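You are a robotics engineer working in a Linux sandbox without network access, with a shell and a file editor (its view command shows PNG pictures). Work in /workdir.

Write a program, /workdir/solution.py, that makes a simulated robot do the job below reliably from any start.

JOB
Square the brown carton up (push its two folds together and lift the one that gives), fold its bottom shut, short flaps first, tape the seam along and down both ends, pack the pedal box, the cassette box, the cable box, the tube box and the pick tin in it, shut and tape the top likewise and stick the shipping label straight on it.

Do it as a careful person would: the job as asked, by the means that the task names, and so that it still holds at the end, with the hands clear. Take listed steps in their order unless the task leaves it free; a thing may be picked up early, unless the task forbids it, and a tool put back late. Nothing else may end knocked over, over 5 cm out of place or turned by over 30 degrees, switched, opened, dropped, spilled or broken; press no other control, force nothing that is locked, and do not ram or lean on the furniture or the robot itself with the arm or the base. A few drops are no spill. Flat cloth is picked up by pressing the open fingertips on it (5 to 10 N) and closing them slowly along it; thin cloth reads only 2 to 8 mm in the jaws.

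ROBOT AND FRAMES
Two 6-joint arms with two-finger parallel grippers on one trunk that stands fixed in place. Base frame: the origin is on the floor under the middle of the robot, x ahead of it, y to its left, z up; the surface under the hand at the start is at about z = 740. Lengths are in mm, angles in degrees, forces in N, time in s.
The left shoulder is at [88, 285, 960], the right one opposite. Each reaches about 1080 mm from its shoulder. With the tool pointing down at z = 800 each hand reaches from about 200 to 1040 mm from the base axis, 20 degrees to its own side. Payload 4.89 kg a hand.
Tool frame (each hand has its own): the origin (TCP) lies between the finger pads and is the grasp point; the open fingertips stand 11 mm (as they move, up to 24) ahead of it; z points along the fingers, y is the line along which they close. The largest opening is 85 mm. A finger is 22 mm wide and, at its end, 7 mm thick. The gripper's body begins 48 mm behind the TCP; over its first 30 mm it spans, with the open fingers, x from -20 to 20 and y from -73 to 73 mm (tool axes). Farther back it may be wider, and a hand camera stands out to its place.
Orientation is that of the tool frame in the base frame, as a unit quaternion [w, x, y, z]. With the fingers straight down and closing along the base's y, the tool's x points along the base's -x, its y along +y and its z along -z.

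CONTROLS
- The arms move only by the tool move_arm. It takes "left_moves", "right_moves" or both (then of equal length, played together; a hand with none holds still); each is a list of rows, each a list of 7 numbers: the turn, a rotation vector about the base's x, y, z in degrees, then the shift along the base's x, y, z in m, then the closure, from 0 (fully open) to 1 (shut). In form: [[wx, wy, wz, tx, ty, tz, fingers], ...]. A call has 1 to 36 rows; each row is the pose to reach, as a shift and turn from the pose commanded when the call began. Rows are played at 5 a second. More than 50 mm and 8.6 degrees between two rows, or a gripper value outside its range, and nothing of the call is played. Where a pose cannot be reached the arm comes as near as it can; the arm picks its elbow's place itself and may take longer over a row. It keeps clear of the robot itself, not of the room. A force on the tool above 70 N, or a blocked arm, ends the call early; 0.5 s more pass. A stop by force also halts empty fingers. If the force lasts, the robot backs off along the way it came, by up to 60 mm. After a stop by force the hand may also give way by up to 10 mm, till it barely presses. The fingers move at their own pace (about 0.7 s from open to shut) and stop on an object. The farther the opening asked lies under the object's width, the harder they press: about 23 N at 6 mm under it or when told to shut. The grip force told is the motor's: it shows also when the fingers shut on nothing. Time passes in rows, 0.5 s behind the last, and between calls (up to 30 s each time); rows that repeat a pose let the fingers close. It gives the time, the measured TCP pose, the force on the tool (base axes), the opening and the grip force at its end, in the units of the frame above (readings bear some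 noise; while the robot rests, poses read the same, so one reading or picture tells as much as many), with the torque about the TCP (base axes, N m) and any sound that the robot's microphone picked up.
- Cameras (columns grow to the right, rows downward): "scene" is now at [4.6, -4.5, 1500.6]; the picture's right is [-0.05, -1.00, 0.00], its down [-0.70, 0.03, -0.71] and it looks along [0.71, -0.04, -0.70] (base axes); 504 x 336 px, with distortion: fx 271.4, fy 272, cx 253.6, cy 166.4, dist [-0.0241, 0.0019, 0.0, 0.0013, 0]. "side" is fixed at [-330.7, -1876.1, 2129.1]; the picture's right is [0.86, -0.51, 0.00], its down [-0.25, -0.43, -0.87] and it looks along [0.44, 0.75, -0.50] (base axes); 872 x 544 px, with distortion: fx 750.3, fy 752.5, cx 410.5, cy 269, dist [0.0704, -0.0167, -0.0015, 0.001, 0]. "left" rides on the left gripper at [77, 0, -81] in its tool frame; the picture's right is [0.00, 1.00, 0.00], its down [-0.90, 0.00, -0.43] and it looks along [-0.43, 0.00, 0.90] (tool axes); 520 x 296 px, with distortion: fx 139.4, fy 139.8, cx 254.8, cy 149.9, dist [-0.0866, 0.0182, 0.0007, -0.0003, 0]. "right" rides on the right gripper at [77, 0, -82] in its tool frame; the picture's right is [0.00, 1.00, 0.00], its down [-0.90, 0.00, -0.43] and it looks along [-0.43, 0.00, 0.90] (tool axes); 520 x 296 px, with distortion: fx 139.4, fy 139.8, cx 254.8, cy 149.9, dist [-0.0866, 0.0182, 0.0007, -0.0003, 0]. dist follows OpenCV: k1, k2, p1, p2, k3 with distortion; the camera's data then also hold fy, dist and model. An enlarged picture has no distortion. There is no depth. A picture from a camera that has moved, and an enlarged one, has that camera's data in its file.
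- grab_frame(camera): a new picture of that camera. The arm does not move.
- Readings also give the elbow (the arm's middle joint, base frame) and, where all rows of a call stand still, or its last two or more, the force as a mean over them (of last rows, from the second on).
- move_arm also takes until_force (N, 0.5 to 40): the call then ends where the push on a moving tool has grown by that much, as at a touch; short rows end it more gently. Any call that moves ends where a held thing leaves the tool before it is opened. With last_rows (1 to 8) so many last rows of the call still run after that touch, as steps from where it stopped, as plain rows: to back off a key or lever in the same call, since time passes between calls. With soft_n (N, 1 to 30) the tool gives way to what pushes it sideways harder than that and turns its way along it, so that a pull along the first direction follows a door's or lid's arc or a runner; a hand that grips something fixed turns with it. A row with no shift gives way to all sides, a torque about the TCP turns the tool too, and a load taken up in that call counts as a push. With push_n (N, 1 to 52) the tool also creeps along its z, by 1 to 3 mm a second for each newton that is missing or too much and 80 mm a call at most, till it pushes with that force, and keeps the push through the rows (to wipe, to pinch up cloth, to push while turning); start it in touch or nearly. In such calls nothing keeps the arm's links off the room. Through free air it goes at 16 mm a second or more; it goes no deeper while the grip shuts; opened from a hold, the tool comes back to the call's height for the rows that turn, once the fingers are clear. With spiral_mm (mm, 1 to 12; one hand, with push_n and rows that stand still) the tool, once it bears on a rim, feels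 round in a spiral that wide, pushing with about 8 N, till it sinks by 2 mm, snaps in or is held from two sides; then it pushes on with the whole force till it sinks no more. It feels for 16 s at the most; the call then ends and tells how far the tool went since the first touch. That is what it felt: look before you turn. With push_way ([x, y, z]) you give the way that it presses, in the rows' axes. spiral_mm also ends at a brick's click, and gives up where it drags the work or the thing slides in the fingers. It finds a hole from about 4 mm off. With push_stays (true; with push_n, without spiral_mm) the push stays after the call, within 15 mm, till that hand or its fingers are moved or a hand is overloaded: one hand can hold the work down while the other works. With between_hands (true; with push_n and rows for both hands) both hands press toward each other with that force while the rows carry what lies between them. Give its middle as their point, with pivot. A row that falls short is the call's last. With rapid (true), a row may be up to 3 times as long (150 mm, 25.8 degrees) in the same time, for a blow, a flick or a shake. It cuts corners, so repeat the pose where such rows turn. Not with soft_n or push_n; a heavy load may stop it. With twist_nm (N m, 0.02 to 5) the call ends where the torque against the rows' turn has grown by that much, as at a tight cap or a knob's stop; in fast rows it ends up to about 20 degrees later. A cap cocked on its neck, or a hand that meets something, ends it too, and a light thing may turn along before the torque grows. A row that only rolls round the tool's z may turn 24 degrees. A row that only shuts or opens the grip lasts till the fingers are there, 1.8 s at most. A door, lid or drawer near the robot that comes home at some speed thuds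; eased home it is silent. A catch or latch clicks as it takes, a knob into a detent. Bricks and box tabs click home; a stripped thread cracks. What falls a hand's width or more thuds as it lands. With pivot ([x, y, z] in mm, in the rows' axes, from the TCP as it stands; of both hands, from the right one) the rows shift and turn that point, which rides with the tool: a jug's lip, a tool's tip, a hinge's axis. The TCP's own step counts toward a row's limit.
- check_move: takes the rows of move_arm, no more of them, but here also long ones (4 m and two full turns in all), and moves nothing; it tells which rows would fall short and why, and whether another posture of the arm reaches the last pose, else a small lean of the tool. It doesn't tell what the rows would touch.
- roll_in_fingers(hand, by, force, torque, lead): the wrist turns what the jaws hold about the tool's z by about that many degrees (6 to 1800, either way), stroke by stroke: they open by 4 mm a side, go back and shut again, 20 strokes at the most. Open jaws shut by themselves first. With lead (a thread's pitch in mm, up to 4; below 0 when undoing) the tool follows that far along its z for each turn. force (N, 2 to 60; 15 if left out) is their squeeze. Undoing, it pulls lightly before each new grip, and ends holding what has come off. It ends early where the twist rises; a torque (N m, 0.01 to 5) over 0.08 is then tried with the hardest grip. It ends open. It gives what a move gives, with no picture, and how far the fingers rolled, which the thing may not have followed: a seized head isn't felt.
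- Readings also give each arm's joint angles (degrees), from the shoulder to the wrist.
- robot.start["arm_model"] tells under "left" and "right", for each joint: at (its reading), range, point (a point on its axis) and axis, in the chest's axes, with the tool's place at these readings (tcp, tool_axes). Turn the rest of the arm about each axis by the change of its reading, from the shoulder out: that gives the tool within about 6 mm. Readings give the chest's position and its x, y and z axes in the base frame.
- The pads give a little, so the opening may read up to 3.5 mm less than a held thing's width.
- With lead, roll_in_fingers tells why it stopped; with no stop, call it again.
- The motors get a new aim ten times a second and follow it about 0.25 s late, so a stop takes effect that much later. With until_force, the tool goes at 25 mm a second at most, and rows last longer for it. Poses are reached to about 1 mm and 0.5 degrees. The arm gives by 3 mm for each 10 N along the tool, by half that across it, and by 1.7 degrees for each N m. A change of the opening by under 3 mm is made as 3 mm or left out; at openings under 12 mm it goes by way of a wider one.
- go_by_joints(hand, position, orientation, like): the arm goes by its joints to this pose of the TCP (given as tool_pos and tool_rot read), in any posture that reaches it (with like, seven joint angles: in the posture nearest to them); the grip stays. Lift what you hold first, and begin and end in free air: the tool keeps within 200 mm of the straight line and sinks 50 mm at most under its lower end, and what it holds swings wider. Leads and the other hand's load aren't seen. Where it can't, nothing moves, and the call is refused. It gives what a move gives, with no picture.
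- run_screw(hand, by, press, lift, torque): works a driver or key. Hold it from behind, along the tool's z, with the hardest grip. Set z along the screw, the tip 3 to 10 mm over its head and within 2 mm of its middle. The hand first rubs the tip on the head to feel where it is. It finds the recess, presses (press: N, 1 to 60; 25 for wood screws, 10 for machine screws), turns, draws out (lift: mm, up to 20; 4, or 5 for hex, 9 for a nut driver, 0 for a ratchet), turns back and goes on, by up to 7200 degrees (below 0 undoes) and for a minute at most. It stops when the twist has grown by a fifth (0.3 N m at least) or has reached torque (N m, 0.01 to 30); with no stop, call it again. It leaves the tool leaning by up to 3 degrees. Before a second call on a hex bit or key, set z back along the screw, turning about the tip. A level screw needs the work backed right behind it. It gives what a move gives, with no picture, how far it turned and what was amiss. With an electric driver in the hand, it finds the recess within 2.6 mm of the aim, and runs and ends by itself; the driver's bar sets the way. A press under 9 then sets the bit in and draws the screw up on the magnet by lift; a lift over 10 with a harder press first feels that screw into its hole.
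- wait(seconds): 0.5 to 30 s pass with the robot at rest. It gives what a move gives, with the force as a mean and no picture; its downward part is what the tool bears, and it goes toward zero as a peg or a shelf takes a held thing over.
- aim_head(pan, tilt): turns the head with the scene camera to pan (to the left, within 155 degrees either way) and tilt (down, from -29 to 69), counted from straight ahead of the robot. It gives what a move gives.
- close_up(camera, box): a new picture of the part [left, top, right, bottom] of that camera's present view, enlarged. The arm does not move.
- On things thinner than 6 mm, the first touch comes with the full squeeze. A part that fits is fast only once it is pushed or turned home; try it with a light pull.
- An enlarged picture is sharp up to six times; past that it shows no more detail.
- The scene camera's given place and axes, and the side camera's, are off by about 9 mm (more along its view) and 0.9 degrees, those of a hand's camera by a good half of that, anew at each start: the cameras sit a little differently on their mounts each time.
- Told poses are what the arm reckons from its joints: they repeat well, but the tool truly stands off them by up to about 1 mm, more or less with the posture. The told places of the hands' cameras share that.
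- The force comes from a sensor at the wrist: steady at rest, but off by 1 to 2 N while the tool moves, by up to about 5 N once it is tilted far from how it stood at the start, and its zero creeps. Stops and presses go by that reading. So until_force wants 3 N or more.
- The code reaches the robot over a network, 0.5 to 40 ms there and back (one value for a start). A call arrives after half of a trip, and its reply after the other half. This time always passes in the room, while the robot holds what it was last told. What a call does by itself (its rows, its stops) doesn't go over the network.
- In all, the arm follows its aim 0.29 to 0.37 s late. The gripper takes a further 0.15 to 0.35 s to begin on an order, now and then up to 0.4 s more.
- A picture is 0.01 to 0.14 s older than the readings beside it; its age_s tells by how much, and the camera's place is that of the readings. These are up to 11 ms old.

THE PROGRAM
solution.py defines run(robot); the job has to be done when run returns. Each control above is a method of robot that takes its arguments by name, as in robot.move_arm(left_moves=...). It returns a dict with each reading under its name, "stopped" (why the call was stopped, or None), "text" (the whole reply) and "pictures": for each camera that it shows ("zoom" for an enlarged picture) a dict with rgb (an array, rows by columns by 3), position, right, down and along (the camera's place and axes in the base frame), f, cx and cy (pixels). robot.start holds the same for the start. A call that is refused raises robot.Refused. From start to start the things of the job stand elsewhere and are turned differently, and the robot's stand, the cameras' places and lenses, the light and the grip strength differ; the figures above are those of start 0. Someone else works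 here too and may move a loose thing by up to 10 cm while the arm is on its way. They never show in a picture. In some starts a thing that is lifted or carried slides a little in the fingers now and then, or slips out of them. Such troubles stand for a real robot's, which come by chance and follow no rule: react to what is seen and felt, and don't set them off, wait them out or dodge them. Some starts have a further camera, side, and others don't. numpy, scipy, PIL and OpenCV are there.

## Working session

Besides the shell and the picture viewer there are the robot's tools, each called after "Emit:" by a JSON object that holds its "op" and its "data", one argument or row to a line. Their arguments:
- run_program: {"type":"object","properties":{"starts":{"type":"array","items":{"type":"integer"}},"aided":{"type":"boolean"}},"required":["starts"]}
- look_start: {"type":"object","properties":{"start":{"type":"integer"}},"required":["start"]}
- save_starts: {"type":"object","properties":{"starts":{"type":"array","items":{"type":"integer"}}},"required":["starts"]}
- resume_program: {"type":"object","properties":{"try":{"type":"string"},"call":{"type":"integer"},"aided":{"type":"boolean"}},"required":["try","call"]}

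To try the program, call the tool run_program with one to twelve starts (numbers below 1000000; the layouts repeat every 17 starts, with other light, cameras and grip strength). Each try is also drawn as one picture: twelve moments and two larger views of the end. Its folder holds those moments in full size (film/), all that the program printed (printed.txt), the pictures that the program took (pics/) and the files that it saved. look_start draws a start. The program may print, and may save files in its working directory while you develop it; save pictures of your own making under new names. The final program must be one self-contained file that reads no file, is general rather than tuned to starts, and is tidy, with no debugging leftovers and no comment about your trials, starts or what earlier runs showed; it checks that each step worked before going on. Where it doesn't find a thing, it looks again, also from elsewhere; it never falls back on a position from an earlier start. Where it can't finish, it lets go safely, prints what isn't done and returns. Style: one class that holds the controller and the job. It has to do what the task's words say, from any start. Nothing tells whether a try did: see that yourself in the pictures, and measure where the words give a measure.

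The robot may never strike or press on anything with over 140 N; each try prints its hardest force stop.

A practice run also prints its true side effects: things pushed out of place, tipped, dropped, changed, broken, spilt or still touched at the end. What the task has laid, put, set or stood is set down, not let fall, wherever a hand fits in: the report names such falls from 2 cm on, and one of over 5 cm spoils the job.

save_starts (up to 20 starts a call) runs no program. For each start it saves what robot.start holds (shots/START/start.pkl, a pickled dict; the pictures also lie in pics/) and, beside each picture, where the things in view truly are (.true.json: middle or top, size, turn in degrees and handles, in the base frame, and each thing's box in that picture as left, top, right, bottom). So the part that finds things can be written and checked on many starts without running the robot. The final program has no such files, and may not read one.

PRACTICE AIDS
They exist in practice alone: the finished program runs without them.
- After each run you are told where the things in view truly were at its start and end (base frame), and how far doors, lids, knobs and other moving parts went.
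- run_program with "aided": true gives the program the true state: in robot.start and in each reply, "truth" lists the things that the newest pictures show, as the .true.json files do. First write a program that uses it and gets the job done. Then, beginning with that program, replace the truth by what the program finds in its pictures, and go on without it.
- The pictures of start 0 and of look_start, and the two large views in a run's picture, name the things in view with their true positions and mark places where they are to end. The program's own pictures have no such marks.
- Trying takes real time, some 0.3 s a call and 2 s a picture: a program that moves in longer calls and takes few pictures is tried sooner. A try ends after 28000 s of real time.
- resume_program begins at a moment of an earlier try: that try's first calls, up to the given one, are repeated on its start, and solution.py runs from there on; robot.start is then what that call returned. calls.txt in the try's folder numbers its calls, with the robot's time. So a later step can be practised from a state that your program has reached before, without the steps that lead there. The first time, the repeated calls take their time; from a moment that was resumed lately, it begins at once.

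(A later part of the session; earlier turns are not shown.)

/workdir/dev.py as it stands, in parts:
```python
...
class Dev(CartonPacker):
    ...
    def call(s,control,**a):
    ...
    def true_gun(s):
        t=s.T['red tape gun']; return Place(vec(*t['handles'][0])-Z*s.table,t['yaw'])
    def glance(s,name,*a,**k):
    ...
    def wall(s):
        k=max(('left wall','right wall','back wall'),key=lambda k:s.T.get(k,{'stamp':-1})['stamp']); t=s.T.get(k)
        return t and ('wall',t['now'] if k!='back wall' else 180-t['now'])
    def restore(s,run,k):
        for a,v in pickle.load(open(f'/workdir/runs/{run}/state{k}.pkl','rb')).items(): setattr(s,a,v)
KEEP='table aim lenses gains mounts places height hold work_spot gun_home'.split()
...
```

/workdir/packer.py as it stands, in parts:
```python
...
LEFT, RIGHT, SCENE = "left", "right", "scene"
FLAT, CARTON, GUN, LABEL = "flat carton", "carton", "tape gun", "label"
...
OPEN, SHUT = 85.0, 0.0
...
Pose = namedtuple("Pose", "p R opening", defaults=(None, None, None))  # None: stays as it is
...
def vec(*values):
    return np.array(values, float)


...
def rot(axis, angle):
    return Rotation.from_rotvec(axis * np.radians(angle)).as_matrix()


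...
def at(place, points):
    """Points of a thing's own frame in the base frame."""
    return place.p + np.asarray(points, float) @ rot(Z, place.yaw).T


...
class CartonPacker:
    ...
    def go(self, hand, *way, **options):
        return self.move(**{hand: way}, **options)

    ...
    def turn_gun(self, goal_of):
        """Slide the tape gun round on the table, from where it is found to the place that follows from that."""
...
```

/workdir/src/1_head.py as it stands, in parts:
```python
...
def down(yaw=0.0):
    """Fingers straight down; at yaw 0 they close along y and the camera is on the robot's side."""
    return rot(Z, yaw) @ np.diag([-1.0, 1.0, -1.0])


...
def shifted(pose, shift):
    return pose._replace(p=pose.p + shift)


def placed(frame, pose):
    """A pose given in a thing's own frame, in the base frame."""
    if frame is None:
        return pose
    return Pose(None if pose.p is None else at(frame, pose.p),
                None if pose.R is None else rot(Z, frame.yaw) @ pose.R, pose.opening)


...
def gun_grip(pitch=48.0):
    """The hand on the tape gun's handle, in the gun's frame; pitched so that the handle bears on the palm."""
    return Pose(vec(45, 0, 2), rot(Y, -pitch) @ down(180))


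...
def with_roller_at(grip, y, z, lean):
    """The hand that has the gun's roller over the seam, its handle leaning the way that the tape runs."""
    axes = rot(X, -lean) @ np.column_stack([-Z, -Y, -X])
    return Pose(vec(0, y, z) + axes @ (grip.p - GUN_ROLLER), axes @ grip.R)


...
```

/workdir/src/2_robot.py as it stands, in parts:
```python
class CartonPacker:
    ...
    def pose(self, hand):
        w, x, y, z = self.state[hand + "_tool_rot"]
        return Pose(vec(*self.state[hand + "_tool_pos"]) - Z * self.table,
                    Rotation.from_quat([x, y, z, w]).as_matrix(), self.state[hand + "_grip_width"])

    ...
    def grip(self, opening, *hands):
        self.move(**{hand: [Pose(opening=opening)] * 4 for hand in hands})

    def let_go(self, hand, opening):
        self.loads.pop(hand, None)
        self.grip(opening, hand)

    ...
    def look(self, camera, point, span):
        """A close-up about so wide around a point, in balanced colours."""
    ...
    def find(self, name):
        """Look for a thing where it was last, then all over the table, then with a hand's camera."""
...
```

```bash
cd /workdir
cat > solution.py <<'E'
import sys; sys.path.insert(0,'/workdir')
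from dev import *
def run(robot):
    s=Dev(robot); s.restore('061_start42',2); s.sights[GUN]=s.sights[GUN]
    s.turn_gun(within_wrist_range); out=[]
    def shot(tag):
        v=s.look(RIGHT,s.aim[RIGHT].p,3000); h=s.pose(RIGHT); s.look(SCENE,h.p,700); g=s.T['red tape gun']
        out.append((tag,v,h,g)); print(tag,s.n,g['stamp'],g['centre'],g.get('handles'),g.get('tilt'),h.opening)
    for dx,dz,pitch in ((0,0,48),(-15,0,48),(0,6,40)):
        place=s.find(GUN); g=shifted(gun_grip(pitch),vec(dx,0,dz)); grip=placed(place,g)
        s.go(RIGHT,Pose(grip.p+Z*220,down(90),45),shifted(grip,Z*110),shifted(grip,Z*45)); s.go(RIGHT,grip,step=15); s.grip(8,RIGHT)
        shot((dx,dz,pitch,'table'))
        s.go(RIGHT,s.off(RIGHT,Z*70),step=15); s.go(RIGHT,s.off(RIGHT,Z*110)); shot((dx,dz,pitch,'lifted'))
        s.go(RIGHT,*(with_roller_at(gun_grip(),y,s.height+z,l) for y,z,l in ((-165,40,-5),(-165,-20,-5))),frame=s.places[CARTON],step=30,turn=6); shot((dx,dz,pitch,'upright'))
        s.go(RIGHT,s.off(RIGHT,Z*130),Pose(grip.p+Z*300),shifted(grip,Z*200),shifted(grip,Z*35)); s.go(RIGHT,shifted(grip,-Z*10),step=5,until_force=4); s.let_go(RIGHT,50)
        s.go(RIGHT,shifted(grip,Z*110),Pose(grip.p+Z*220,down(90)))
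    c=s.places[CARTON]; wall=at(c,(0,-114,s.height-25))
    for off,R in (((110,-230),down()),((60,-200),rot(X,25)@down()),((90,-200),down(60))):
        try: s.go(RIGHT,Pose(vec(*(wall[:2]+off),260),R,OPEN),Pose()); out.append(('wall',s.look(RIGHT,wall,300),0,0))
        except RuntimeError as e: print(e)
    pickle.dump(out,open('held.pkl','wb'))
E
```

```text
(no output)
```

Emit:
{"op": "resume_program", "data": {
  "try": "061_start42",
  "call": 124,
  "aided": true
}}

```text
start 42: the program ran to its end; ended at 287 s after 77 calls; force stops 0; side effects: wj carton back bottom is still touched; wj carton front bottom is still touched; picture: runs/064_start42/film.png
truly, at the start (base frame, mm): brown carton middle [754.0, -3.0, 742.0], turned 9.0 degrees; pedal box middle [934.0, 326.0, 764.0], turned -105.0 degrees; brown carton inside top [761.0, -47.0, 818.0], turned 9.0 degrees; cassette box middle [848.0, 353.0, 780.0], turned -110.0 degrees; cable box middle [761.0, 392.0, 759.0], turned -104.0 degrees; tube box middle [871.0, 228.0, 762.0], turned -20.0 degrees; pick tin middle [740.0, 278.0, 755.0], turned -14.0 degrees; shipping label middle [787.0, -559.0, 815.0], turned -115.0 degrees; brown carton left bottom flap middle [732.0, -92.0, 748.0], turned to 0.0 degrees (shut 90.0, open 0.0); brown carton left top flap middle [706.0, 76.0, 748.0], turned to 0.0 degrees (shut 90.0, open 0.0); brown carton front bottom flap middle [767.0, -90.0, 742.0], turned to 0.0 degrees (shut 90.0, open 0.0); red tape gun middle [784.0, -366.0, 769.0], turned -8.0 degrees; brown carton front top flap middle [740.0, 85.0, 742.0], turned to 0.0 degrees (shut 90.0, open 0.0); brown carton left wall middle [719.0, -8.0, 748.0], turned to 2.0 degrees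 (shut 90.0, open 0.0); white order tray middle [831.0, 317.0, 746.0], turned -108.0 degrees
truly, at the end (base frame, mm): brown carton middle [669.0, -69.0, 866.0], turned -40.0 degrees; pedal box middle [934.0, 326.0, 764.0], turned -105.0 degrees; brown carton inside top [718.0, -10.0, 911.0], turned -40.0 degrees; cassette box middle [848.0, 353.0, 780.0], turned -110.0 degrees; cable box middle [761.0, 392.0, 759.0], turned -104.0 degrees; tube box middle [871.0, 228.0, 762.0], turned -20.0 degrees; pick tin middle [740.0, 278.0, 755.0], turned -14.0 degrees; shipping label middle [787.0, -559.0, 815.0], turned -115.0 degrees; brown carton back bottom flap middle [748.0, 16.0, 924.0], turned to 79.1 degrees (shut 90.0, open 0.0); brown carton left bottom flap middle [663.0, 34.0, 914.0], turned to 89.5 degrees (shut 90.0, open 0.0); brown carton front bottom flap middle [693.0, -40.0, 922.0], turned to 82.0 degrees (shut 90.0, open 0.0); brown carton right bottom flap middle [778.0, -58.0, 914.0], turned to 89.4 degrees (shut 90.0, open 0.0); brown carton back wall middle [772.0, 44.0, 866.0], turned to 92.6 degrees (shut 90.0, open 0.0); brown carton left wall middle [634.0, 59.0, 866.0], turned to 87.4 degrees (shut 90.0, open 0.0); brown carton right wall middle [806.0, -84.0, 866.0], turned to 87.4 degrees (shut 90.0, open 0.0); brown carton left top flap middle [635.0, 59.0, 782.0], turned to 0.2 degrees (shut 90.0, open 0.0)
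truly, parts that move: brown carton left bottom flap turns from 90 (shut) to 0 (open) degrees: 0 at the start, 0 to 90 on the way, 89.5 at the end; brown carton left top flap turns from 90 (shut) to 0 (open) degrees: 0 at the start, 0 to 0.3 on the way, 0.2 at the end; brown carton front bottom flap turns from 90 (shut) to 0 (open) degrees: 0 at the start, 0 to 90.3 on the way, 82 at the end; brown carton front top flap turns from 90 (shut) to 0 (open) degrees: 0 at the start, 0 to 0 on the way, 0 at the end; brown carton left wall turns from 90 (shut) to 0 (open) degrees: 2 at the start, 2 to 87.4 on the way, 87.4 at the end; brown carton back bottom flap turns from 90 (shut) to 0 (open) degrees: 90.3 at the start, 79.1 to 90.3 on the way, 79.1 at the end; brown carton right bottom flap turns from 90 (shut) to 0 (open) degrees: 90 at the start, 89.4 to 90 on the way, 89.4 at the end; brown carton back wall turns from 90 (shut) to 0 (open) degrees: 92.6 at the start, 92.6 to 92.6 on the way, 92.6 at the end
(0, 0, 48, 'table') 15 15 [791.0, -353.0, 769.0] [[696.0, -342.0, 769.0]] 0 22.0
(0, 0, 48, 'lifted') 20 20 [790.0, -353.0, 947.0] [[696.0, -342.0, 948.0]] 0 22.0
(0, 0, 48, 'upright') 24 24 [893.0, -149.0, 1035.0] [[886.0, -144.0, 1129.0]] 90 22.0
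(-15, 0, 48, 'table') 35 35 [791.0, -353.0, 769.0] [[696.0, -343.0, 769.0]] 0 22.4
(-15, 0, 48, 'lifted') 40 40 [791.0, -353.0, 949.0] [[696.0, -343.0, 949.0]] 0 22.4
(-15, 0, 48, 'upright') 44 44 [891.0, -149.0, 1018.0] [[883.0, -144.0, 1113.0]] 90 22.4
(0, 6, 40, 'table') 55 55 [792.0, -354.0, 769.0] [[697.0, -344.0, 769.0]] 0 22.0
(0, 6, 40, 'lifted') 60 60 [791.0, -354.0, 948.0] [[697.0, -344.0, 950.0]] 2 22.0
(0, 6, 40, 'upright') 64 64 [892.0, -150.0, 1032.0] [[891.0, -136.0, 1126.0]] 84 22.0
```

```bash
cd /workdir && wc -l src/*.py && cat src/1_head.py
```

```text
  563 src/1_head.py
  259 src/2_robot.py
  501 src/3_job.py
 1323 total
"""Erect, tape, pack and label a carton with two arms.

Lengths are in mm, angles in degrees and forces in N. Heights count from the table top. The carton's
own frame has its origin on the table under its middle, x across the carton (away from the robot)
and y along its seam.
"""
import re
from collections import namedtuple
from itertools import combinations, permutations, product

import cv2
import numpy as np
from scipy.ndimage import distance_transform_edt, map_coordinates
from scipy.optimize import least_squares
from scipy.spatial.transform import Rotation

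X, Y, Z = np.eye(3)
LEFT, RIGHT, SCENE = "left", "right", "scene"
FLAT, CARTON, GUN, LABEL = "flat carton", "carton", "tape gun", "label"
SIDE = {LEFT: 1, RIGHT: -1}
SHOULDER = {LEFT: np.array([60.0, 420.0, 0.0]), RIGHT: np.array([60.0, -420.0, 0.0])}
WRIST_BACK, WRIST_ASIDE = 242.0, 134.0  # the wrist, from the TCP and from the arm's plane
OPEN, SHUT = 85.0, 0.0
TRAVEL = 300.0  # the height at which the hands pass over everything
AREAS = np.array([[730.0, 400.0, 0.0], [730.0, 0.0, 0.0], [730.0, -400.0, 0.0]])  # the table, in three looks

TRAY_FLOOR, LABEL_LEVEL, LABEL_SIZE = 4.0, 75.0, (160.0, 70.0, 0.0)

HALF_LENGTH, HALF_WIDTH, CARD, FLAP = 114.0, 78.0, 4.0, 75.0
FLAT_HALF_LENGTH, FLAT_HALF_WIDTH, SLOT_PLACE = 184.0, 126.0, 36.0
LYING, BOTTOM_UP, UPRIGHT = 78.0, 126.0, 52.5  # heights of the walls' middle
HINGE, LID = 47.0, 53.0  # the short flaps' hinges and the shut top, over the walls' middle
WORK_YAW = 50.0  # the carton's heading at which both arms reach all of its faces

# The tape gun's frame: origin in the handle, x toward the nose, z up as it lies on the table.
GUN_LEVEL = 29.0
GUN_HUB, GUN_ROLLER = np.array([123.0, 27.0, 28.0]), np.array([233.0, -33.0, 0.0])

# Ranges of hue, each with its least saturation, once the wood is balanced to WOOD.
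WOOD = np.array([182.0, 145.0, 103.0])
COLOURS = {"purple": [(245, 310, 0.2)], "teal": [(150, 205, 0.2)], "red": [(335, 369, 0.42)],
           "orange": [(9, 21, 0.5), (21, 31, 0.68)], "yellow": [(38, 44, 0.55), (44, 66, 0.3)]}

# along: the item's middle along the carton; lean: the hand's lean that keeps it off the end wall;
# on: the height that the item is set down on; depth: how far the fingers reach down its sides.
Item = namedtuple("Item", "name colour size along lean on depth")
ITEMS = [Item("pedal box", "purple", (110, 55, 40), 63, 15, 8, 28),
         Item("cassette box", "teal", (112, 36, 72), -84, -18, 8, 25),
         Item("cable box", "orange", (90, 50, 30), 66, 15, 48, 18),
         Item("tube box", "red", (85, 36, 36), -13, 0, 4, 14),
         Item("pick tin", "yellow", (57, 40, 22), -13, 0, 40, 16)]

Pose = namedtuple("Pose", "p R opening", defaults=(None, None, None))  # None: stays as it is
Place = namedtuple("Place", "p yaw")
Found = namedtuple("Found", "place size fit")
Sight = namedtuple("Sight", "spot span least_fit hand areas")  # how and where to look for a thing
Hold = namedtuple("Hold", "x y yaw level pitch gap")  # the carton between the two hands
View = namedtuple("View", "rgb origin axes f centre")


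# ---------------------------------------------------------------------------------------- geometry

def vec(*values):
    return np.array(values, float)


def sin(angle):
    return np.sin(np.radians(angle))


def cos(angle):
    return np.cos(np.radians(angle))


def wrap(angle, period=360):
    return (angle + period / 2) % period - period / 2


def rot(axis, angle):
    return Rotation.from_rotvec(axis * np.radians(angle)).as_matrix()


def rotvec(R):
    return np.degrees(Rotation.from_matrix(R).as_rotvec())


def turned(vector):
    return Rotation.from_rotvec(np.radians(vector)).as_matrix()


def down(yaw=0.0):
    """Fingers straight down; at yaw 0 they close along y and the camera is on the robot's side."""
    return rot(Z, yaw) @ np.diag([-1.0, 1.0, -1.0])


def at(place, points):
    """Points of a thing's own frame in the base frame."""
    return place.p + np.asarray(points, float) @ rot(Z, place.yaw).T


def shifted(pose, shift):
    return pose._replace(p=pose.p + shift)


def placed(frame, pose):
    """A pose given in a thing's own frame, in the base frame."""
    if frame is None:
        return pose
    return Pose(None if pose.p is None else at(frame, pose.p),
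                None if pose.R is None else rot(Z, frame.yaw) @ pose.R, pose.opening)


def completed(pose, before):
    return Pose(*(old if new is None else new for new, old in zip(pose, before)))


def distance(a, b):
    return np.linalg.norm(a.p - b.p)


def angle_between(a, b):
    return np.linalg.norm(rotvec(b.R @ a.R.T))


def between(a, b, share):
    return Pose(a.p + (b.p - a.p) * share, turned(rotvec(b.R @ a.R.T) * share) @ a.R,
                a.opening + (b.opening - a.opening) * share)


def same_place(a, b):
    return distance(a, b) < 7 and abs(wrap(a.yaw - b.yaw, 180)) < 4


def reachable(hand, point):
    """The point, drawn toward the shoulder as far as a raised hand needs it."""
    away = (point - SHOULDER[hand]) * vec(1, 1, 0)
    return point - away * max(0.0, 1 - 780 / np.linalg.norm(away))


def tip_reach(opening):
    """How far the fingertips stand ahead of the TCP."""
    return np.sqrt(57.5 ** 2 - (opening / 2 - 5.7) ** 2) - 33


def tips_at(point, R, opening=0.0, offset=(0.0, 0.0)):
    """The pose with the middle of the fingertips, or a spot beside it, at a point."""
    return Pose(point - R @ vec(*offset, tip_reach(opening)), R, opening)


def touching(point, normal, R, opening=0.0):
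    """The pose whose foremost fingertip corner lies in the plane through the point."""
    foremost = 11 * abs(normal @ R[:, 0]) + (opening / 2 + 7) * abs(normal @ R[:, 1])
    return tips_at(point - normal * foremost, R, opening)


def block(size, middle=(0, 0, 0)):
    return np.array(list(product((-0.5, 0.5), repeat=3))) * size + middle


def line(start, end, spacing=4.0):
    start, end = vec(*start), vec(*end)
    return np.linspace(start, end, max(2, int(np.linalg.norm(end - start) / spacing)))


def outline(half_x, half_y, spacing):
    corners = [(half_x, half_y, 0), (-half_x, half_y, 0), (-half_x, -half_y, 0), (half_x, -half_y, 0)]
    return np.vstack([line(corners[i - 1], corners[i], spacing) for i in range(4)])


def climb(score, start, steps, halvings=4):
    """The nearest peak of a score, by a pattern search."""
    best, steps = vec(*start), vec(*steps)
    top = score(best)
    for _ in range(halvings + 1):
        for _ in range(30):
            trials = [best + sign * step for step in np.diag(steps) for sign in (1, -1)]
            scores = [score(trial) for trial in trials]
            if max(scores) <= top:
                break
            best, top = trials[int(np.argmax(scores))], max(scores)
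        steps = steps / 2
    return best, top


# ------------------------------------------------------------------ poses in the carton's own frame

def on_fold(hand, y, z, lean=15.0):
    """Shut fingers that lean outward, with their inner edge at a fold of the flat carton."""
    return tips_at(vec(0, SIDE[hand] * y, z), rot(X, -SIDE[hand] * lean) @ down(), SHUT, (0, -7 * SIDE[hand]))


def on_end_wall(hand, level, pitch, gap):
    """Open fingertips on an end wall; at pitch 0 the hand comes from above, at -90 from the robot."""
    R = rot(Y, pitch) @ rot(X, -30 * SIDE[hand]) @ down(-90 * SIDE[hand])
    return tips_at(vec(0, SIDE[hand] * gap, level), R, OPEN, (-11, 0))


def on_flap(hinge, outward, angle, radius):
    """A point on the outer face of a flap that is folded in by an angle, and the way into that face."""
    inward = -outward * cos(angle) - Z * sin(angle)
    return hinge + (Z * cos(angle) - outward * sin(angle)) * radius - inward * CARD, inward


def on_seam(top, height):
    """Two fingertips, one on each long flap."""
    return tips_at(vec(0, 40, top + height), rot(X, -25) @ down(-90), 40, (11, 0))


def beside_seam(top, height):
    """Spread fingers on the far long flap, clear of the tape gun's way."""
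    return touching(vec(57, 45, top + height), -Z, rot(Z, 20) @ rot(Y, 55) @ down(), 65)


def gun_grip(pitch=48.0):
    """The hand on the tape gun's handle, in the gun's frame; pitched so that the handle bears on the palm."""
    return Pose(vec(45, 0, 2), rot(Y, -pitch) @ down(180))


def wrist_slack(gun):
    """How far the gun points to the right of the arm that takes it; near zero the wrist is at its stop."""
    grip = placed(gun, gun_grip())
    x, y, _ = grip.p - grip.R[:, 2] * WRIST_BACK - SHOULDER[RIGHT]
    return wrap(np.degrees(np.arctan2(y, x) - np.arcsin(WRIST_ASIDE / np.hypot(x, y))) - gun.yaw)


def within_wrist_range(gun):
    """The gun's place, turned about its head as far as the wrist needs it."""
    places = (Place(at(gun, X * 180) - rot(Z, gun.yaw - turn) @ X * 180, gun.yaw - turn) for turn in range(180))
    return next(place for place in places if wrist_slack(place) > 14)


def with_roller_at(grip, y, z, lean):
    """The hand that has the gun's roller over the seam, its handle leaning the way that the tape runs."""
    axes = rot(X, -lean) @ np.column_stack([-Z, -Y, -X])
    return Pose(vec(0, y, z) + axes @ (grip.p - GUN_ROLLER), axes @ grip.R)


def pinching(heading, pitch):
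    """Fingers that point along a heading, pitched down, and close on a level sheet."""
    return rot(Z, heading) @ rot(Y, pitch) @ np.column_stack([Y, Z, X])


# ---------------------------------------------------------------------------------------- pictures

def remounted(view, error):
    """The view from a camera that sits off its told place by a shift and a turn."""
    return view._replace(origin=view.origin + view.axes @ error[:3], axes=view.axes @ turned(error[3:]))


def project(view, points):
    local = (np.asarray(points, float) - view.origin) @ view.axes
    return view.centre + view.f * local[..., :2] / np.maximum(local[..., 2:], 1.0)


def on_level(view, pixels, level):
    """Where the rays of some pixels meet a height."""
    flat = (np.asarray(pixels, float) - view.centre) / view.f
    rays = np.concatenate([flat, np.ones_like(flat[..., :1])], -1) @ view.axes.T
    return view.origin + rays * (level - view.origin[2]) / rays[..., 2:]


def sample(view, image, points):
    """The values of an image that belongs to the view, at a list or a grid of points."""
    pixels = project(view, points).astype(np.float32)
    values = cv2.remap(image, pixels[None] if pixels.ndim == 2 else pixels, None, cv2.INTER_LINEAR)
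    return values[0] if pixels.ndim == 2 else values


def grid(half_x, half_y, spacing):
    """Level points with an odd number of rows (along x) and columns (along y)."""
    x, y = (np.arange(-round(half / spacing), round(half / spacing) + 1) * spacing for half in (half_x, half_y))
    return np.stack(np.broadcast_arrays(x[:, None], y, 0.0), -1)


def blur(image, sigma):
    return cv2.GaussianBlur(image, (0, 0), sigma)


def morph(mask, operation, size):
    kernel = cv2.getStructuringElement(cv2.MORPH_ELLIPSE, (size, size))
    return cv2.morphologyEx(mask.astype(np.uint8), operation, kernel) > 0


def hsv(rgb):
    return np.moveaxis(cv2.cvtColor(blur(rgb, 0.7), cv2.COLOR_RGB2HSV), -1, 0)


def coloured(rgb, colour):
    hue, saturation, value = hsv(rgb)
    if colour == "white":
        return (saturation < 0.26) & (value > 100)
    if colour == "wood":
        return (hue > 18) & (hue < 43) & (saturation > 0.26) & (saturation < 0.68) & (value > 45)
    return (value > 28) & np.any([((hue - low) % 360 < high - low) & (saturation > least)
                                  for low, high, least in COLOURS[colour]], 0)


def blobs(mask, count):
    """The largest patches of a mask that lie wholly in the picture, with the print on them filled in."""
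    mask = morph(morph(mask, cv2.MORPH_OPEN, 2), cv2.MORPH_CLOSE, 5)
    contours = cv2.findContours(mask.astype(np.uint8), cv2.RETR_EXTERNAL, cv2.CHAIN_APPROX_SIMPLE)[0]
    whole = [contour for contour in contours if np.all((contour > 1) & (contour < vec(*mask.shape[::-1]) - 2))]
    largest = sorted(whole, key=cv2.contourArea, reverse=True)[:count]
    return [cv2.drawContours(np.zeros(mask.shape, np.uint8), [contour], 0, 1, -1) > 0
            for contour in largest if cv2.contourArea(contour) > 60]


def silhouette(view, solids):
    canvas = np.zeros(view.rgb.shape[:2], np.uint8)
    for corners in solids:
        pixels = np.clip(project(view, corners) * 16, -3e4, 3e4).astype(np.int32)
        cv2.fillConvexPoly(canvas, cv2.convexHull(pixels), 1, cv2.LINE_8, 4)
    return canvas > 0


def fit_solids(view, mask, hidden, solids, starts):
    """The place at which convex solids cover a mask best, and the share that they have in common."""
    seen, level = ~hidden | mask, starts[0].p[2]

    def overlap(state):
        place = Place(vec(state[0], state[1], level), state[2])
        shape = silhouette(view, [at(place, solid) for solid in solids])
        return np.count_nonzero(shape & mask) / np.count_nonzero(shape & seen | mask)

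    rough = [climb(overlap, (*start.p[:2], start.yaw), (8, 8, 10), 0) for start in starts]
    state, fit = climb(overlap, max(rough, key=lambda result: result[1])[0], (4, 4, 4))
    return Place(vec(state[0], state[1], level), state[2]), fit


def middle_of(view, mask, level):
    return on_level(view, np.argwhere(mask).mean(0)[::-1], level)


def spot_block(view, colour, sizes, floor):
    """The block of this colour that stands on the floor, in whichever of the sizes fits best."""
    hidden = hsv(view.rgb)[2] < 28
    if colour != "white":
        for other in COLOURS.keys() - {colour}:
            hidden |= morph(coloured(view.rgb, other), cv2.MORPH_CLOSE, 7)
    found = []
    for mask, size in product(blobs(coloured(view.rgb, colour), 5), sizes):
        middle = middle_of(view, mask, floor + size[2] / 2)
        starts = [Place(middle, yaw) for yaw in (-60, -15, 30, 75)]
        if 0.4 < mask.sum() / (1 + silhouette(view, [middle + block(size)]).sum()) < 2:
            place, fit = fit_solids(view, mask, hidden, [block(size)], starts)
            found.append(Found(Place(place.p, wrap(place.yaw, 180)), size, fit))
    return max(found, key=lambda one: one.fit, default=None)


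def spot_item(view, item, gun):
    """An item that stands on the tray: by its colour, then more exactly by its edges. The gun is passed over."""
    view = view._replace(rgb=view.rgb * ~silhouette(view, [at(gun, block((310, 130, 60), (94, 17, 0)))])[..., None])
    found = spot_block(view, item.colour, [item.size], TRAY_FLOOR)
    return found and found._replace(place=spot_box(view, found.place, found.size, 6, 3).place)


def spot_gun(view, last):
    """The tape gun on the table, by its red hub and handle; where it was last, a hand may hide part of it."""
    solids = [GUN_HUB + [(35 * cos(angle), 35 * sin(angle), 0) for angle in range(0, 360, 20)],
              block((133, 19, 28), (8, -1, 0))]
    _, saturation, value = hsv(view.rgb)
    hidden = (value < 60) | (saturation < 0.26) | coloured(view.rgb, "teal")
    patches, starts, found = blobs(coloured(view.rgb, "red"), 6), [last] if last else [], []
    for hub, handle in permutations(patches, 2):
        grip = middle_of(view, handle, GUN_LEVEL)
        x, y, _ = middle_of(view, hub, GUN_LEVEL + GUN_HUB[2]) - grip
        if abs(np.hypot(x, y) - np.hypot(*GUN_HUB[:2])) < 30:
            starts.append(Place(grip, np.degrees(np.arctan2(y, x) - np.arctan2(GUN_HUB[1], GUN_HUB[0]))))
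    for start in starts:
        shape = silhouette(view, [at(start, solid) for solid in solids])
        mask = np.any([patch for patch in patches if np.any(patch & shape)], 0)
        if np.sum(mask) > 0.25 * shape.sum():
            place, fit = fit_solids(view, mask, hidden, solids, [start])
            found.append(Found(place, None, fit))
    return max(found, key=lambda one: one.fit, default=None)


def spot_flat_carton(view, around):
    """The flat carton, by its outline: card is paler in colour than the wood around it.

    Its y points to the side of the two slots in its upper layer, and its bottom flaps to its -x.
    """
    level, spacing = 11.0, 4.0
    red, green, blue = np.moveaxis(np.log(blur(view.rgb, 1.0) + 4), -1, 0)
    pallor = 2 * (green - red) + blue - green
    brown = morph(coloured(view.rgb, "wood"), cv2.MORPH_OPEN, 5)
    weight = brown.astype(np.float32)
    pallor = np.where(brown, pallor - blur(pallor * weight, 30) / (blur(weight, 30) + 1e-3), 0).clip(-0.1, 0.1)
    rim = outline(FLAT_HALF_WIDTH, FLAT_HALF_LENGTH, spacing)
    outward = np.sign(rim) * (np.abs(rim) >= (FLAT_HALF_WIDTH, FLAT_HALF_LENGTH, 1))

    points = vec(*around[:2], level) + grid(460, 460, spacing)
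    plan, best = blur(sample(view, pallor, points), 1.2), (-np.inf, None)
    for yaw in range(0, 180, 3):
        kernel = np.zeros((125, 125), np.float32)
        for sign in (1, -1):
            cells = np.round((rim - outward * 9 * sign) @ rot(Z, yaw).T / spacing).astype(int) + 62
            np.add.at(kernel, (cells[:, 0], cells[:, 1]), sign)
        response = cv2.filter2D(plan, -1, kernel, borderType=cv2.BORDER_CONSTANT)[60:-60, 60:-60]
        if response.max() > best[0]:
            best = response.max(), (*points[60:-60, 60:-60].reshape(-1, 3)[response.argmax()][:2], yaw)
    pallor[~brown] = -0.1

    def contrast(state, width):
        place = Place(vec(*state[:2], level), state[2])
        return np.mean([sample(view, pallor, at(place, rim - outward * gap))
                        - sample(view, pallor, at(place, rim + outward * gap)) for gap in range(1, width, 2)], 0)

    state, _ = climb(lambda trial: contrast(trial, 6).sum(), best[1], (3, 3, 1.5))
    steps = contrast(state, 12) > 0.03
    fit = min(steps[(outward @ side) > 0].mean() for side in (X, Y, -X, -Y))

    grey = np.log(view.rgb.mean(2) + 8)
    dark = cv2.morphologyEx(blur(grey, 0.6), cv2.MORPH_BLACKHAT, np.ones((9, 9)))
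    slots = np.vstack([grid(30, 8, 1) + vec(x, SLOT_PLACE, 0) for x in (-88, 88)])
    depths = [sample(view, dark, at(Place(vec(*state[:2], level), state[2] + flip), slots)).max(1).mean()
              for flip in (0, 180)]
    place = Place(vec(*state[:2], 0), wrap(state[2] + 180 * np.argmax(depths)))
    return Found(place, depths, fit if max(depths) > 1.5 * min(depths) else 0.0)


def facing_edges(view, place, size):
    """Short runs of four points along those edges of a box that the camera can see."""
    eye, half, runs = (view.origin - place.p) @ rot(Z, place.yaw), vec(*size) / 2, []
    for a, b in combinations(block(size), 2):
        if np.count_nonzero(a != b) == 1 and np.any((a == b) & (eye * np.sign(a) > half)):
            runs.append(np.linspace(a, b, 4 * max(1, int(np.linalg.norm(b - a) / 18)) + 2)[1:-1].reshape(-1, 4, 3))
    return np.vstack(runs)


def spot_box(view, near, size, reach, swing):
    """A box within some reach and swing of a place, by the edges that it shows."""
    red, green, blue = np.moveaxis(np.log(view.rgb + 8), -1, 0)
    look, runs = np.dstack([green, 2 * (red - green), blue - green]), facing_edges(view, near, size)

    def edge_meter(sigma):
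        smooth = blur(look, sigma) * sigma / 8
        slopes = [cv2.Sobel(smooth, -1, *order) for order in ((1, 0), (0, 1))]

        def meter(states):
            turns = Rotation.from_rotvec(np.radians(states[:, 2:]) * Z).as_matrix()
            middles = np.column_stack([states[:, :2], np.full(len(states), near.p[2])])
            points = runs.reshape(-1, 3) @ turns.transpose(0, 2, 1) + middles[:, None]
            pixels = project(view, points).reshape(len(states), -1, 4, 2)
            along = pixels[:, :, -1] - pixels[:, :, 0]
            along /= np.linalg.norm(along, axis=-1, keepdims=True)
            dx, dy = (sample(view, slope, points).reshape(len(states), -1, 4, 3) for slope in slopes)
            across = dx.mean(2) * along[..., 1:] - dy.mean(2) * along[..., :1]
            return np.linalg.norm(across, axis=-1) / (np.sqrt((dx ** 2 + dy ** 2).sum(-1)).mean(-1) + 0.03)

        return meter

    shifts, swings = np.arange(-reach, reach + 1, 6.0), np.arange(-swing, swing + 1, 3.0)
    states = np.array(list(product(shifts, shifts, swings))) + (*near.p[:2], near.yaw)
    rough, fine = edge_meter(3.0), edge_meter(1.0)
    scores = np.concatenate([rough(part).mean(1) for part in np.array_split(states, len(states) // 2000 + 1)])
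    state, _ = max((climb(lambda trial: fine(trial[None]).mean(), start, (2, 2, 1))
                    for start in states[np.argsort(-scores)[:5]]), key=lambda result: result[1])
    return Found(Place(vec(*state[:2], near.p[2]), state[2]), size, np.mean(fine(state[None]) > 0.3))


def match_patch(anchor, view, patch, half_size):
    """Where another view shows a level patch of the anchor view, or None."""
    spacing, search = 0.7, 45

    def detail(source, margin):
        plan = sample(source, source.rgb.mean(2), at(patch, grid(*(vec(*half_size) + margin), spacing)))
        return blur(plan, 1.0) - blur(plan, 7.0)

    plan, pattern = detail(view, search), detail(anchor, 0)
    energy, strength = cv2.matchTemplate(plan ** 2, np.ones_like(pattern), cv2.TM_CCORR), np.sum(pattern ** 2)
    response = cv2.matchTemplate(plan, pattern, cv2.TM_CCORR) / np.sqrt((energy + 0.02 * strength) * strength)
    _, peak, _, (column, row) = cv2.minMaxLoc(response)
    if peak < 0.5 or not (0 < row < response.shape[0] - 1 and 0 < column < response.shape[1] - 1):
        return None
    fine = [(before - after) / (2 * (before + after - 2 * peak))
            for before, _, after in (response[row - 1:row + 2, column], response[row, column - 1:column + 2])]
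    shift = (vec(row, column) + fine - (vec(*response.shape) - 1) / 2) * spacing
    return at(patch, (*shift, 0))


def tape_cover(view, carton, top):
    """The shares of the seam, and of its way down the near end wall, that lie under tape."""
    red, _, blue = np.moveaxis(np.log(blur(view.rgb, 1.5) + 4), -1, 0)
    covers = []
    for way in (line((0, -105, top), (0, 105, top)), line((0, HALF_LENGTH, top - 10), (0, HALF_LENGTH, top - 38))):
        tape, card = (np.mean([sample(view, red - blue, at(carton, way + X * x)) for x in offsets], 0)
                      for offsets in ((-10, 10), (-48, 48)))
        covers.append(np.round(np.percentile(tape - card, (0, 10, 50)) * 100))
    return covers


def mount_errors(marks, anchors, views):
    """The cameras' shifts and turns that bring their views of the marks together, or None."""
    errors = {camera: np.zeros(6) for camera in (SCENE, LEFT, RIGHT)}
    trust = np.outer((1, 1.6, 1.6), (0.06, 0.06, 0.025, 0.6, 0.6, 0.6)).ravel()

    def misfits(values):
        trial = dict(zip(errors, values.reshape(3, 6)))
        gaps = [on_level(remounted(anchors[hand], trial[SCENE]), anchor_pixel, level)
                - on_level(remounted(view, trial[hand]), pixel, level)
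                for hand, anchor_pixel, view, pixel, level in matches]
        return np.concatenate([gap[:2] for gap in gaps] + [values * trust])

    for loss in ("soft_l1", "cauchy", "cauchy"):
        matches = []
        for hand in SIDE:
            anchor = remounted(anchors[hand], errors[SCENE])
            for (patch, half_size), view in product(marks[hand], views[hand]):
                pixel, level = project(anchors[hand], patch.p), patch.p[2]
                mounted = remounted(view, errors[hand])
                point = match_patch(anchor, mounted, patch._replace(p=on_level(anchor, pixel, level)), half_size)
                if point is not None:
                    matches.append((hand, pixel, view, project(mounted, point), level))
        solution = least_squares(misfits, np.concatenate(list(errors.values())), loss=loss)
        errors = dict(zip(errors, solution.x.reshape(3, 6)))
    close = np.linalg.norm(solution.fun[:-18].reshape(-1, 2), axis=1) < 0.8
    agreeing = [match[0] for match, good in zip(matches, close) if good]
    return errors if agreeing.count(LEFT) >= 5 and agreeing.count(RIGHT) >= 3 else None


def room_around(view, mask, discs):
    """A function that gives how far points on the table are from a mask and from some discs."""
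    spacing, points = 5.0, AREAS[1] + grid(400, 500, 5.0)
    taken = sample(view, morph(mask, cv2.MORPH_OPEN, 3).astype(np.float32), points) > 0.5
    for middle, radius in discs:
        taken |= np.linalg.norm((points - middle)[..., :2], axis=-1) < radius
    room = spacing * (distance_transform_edt(~taken) - distance_transform_edt(taken))
    return lambda spots: map_coordinates(room, (np.atleast_2d(spots) - points[0, 0]).T[:2] / spacing,
                                         order=1, mode="nearest")


def front_edge(view):
    """Where the bright table top ends toward the robot."""
    points = vec(560, 0, 0) + grid(190, 250, 2.0)
    profile = np.median(sample(view, view.rgb.mean(2), points), 1)
    steps = np.correlate(profile, np.repeat((-1, 1), 10), "valid")
    return points[np.argmax(steps) + 10, 0, 0]


def cramped(room, needed):
    return np.mean(np.maximum(needed - room, 0) ** 2)


def sliding_route(start, goal, crowding):
    """Places, at most 10 degrees apart, by which the flat carton gets to the goal with most room."""
    routes, shortest = [], wrap(goal.yaw - start.yaw)
    for turn in (shortest, shortest - 360 * np.sign(shortest)):
        count = int(max(abs(turn) / 10, distance(start, goal) / 40)) + 1
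        route, total = [start], 0.0
        for index in range(1, count):
            yaw = start.yaw + turn * index / count
            straight = route[-1].p + (goal.p - route[-1].p) / (count + 1 - index)

            def cost(state):
                middle = vec(*state, 0)
                return crowding(Place(middle, yaw)) + np.sum(((middle - straight) / 12) ** 2)

            state, score = climb(lambda trial: -cost(trial), straight[:2], (16, 16), 2)
            route.append(Place(vec(*state, 0), yaw))
            total += 10 - score
        routes.append((total, route[1:] + [Place(goal.p, start.yaw + turn)]))
    return min(routes, key=lambda option: option[0])[1]
```

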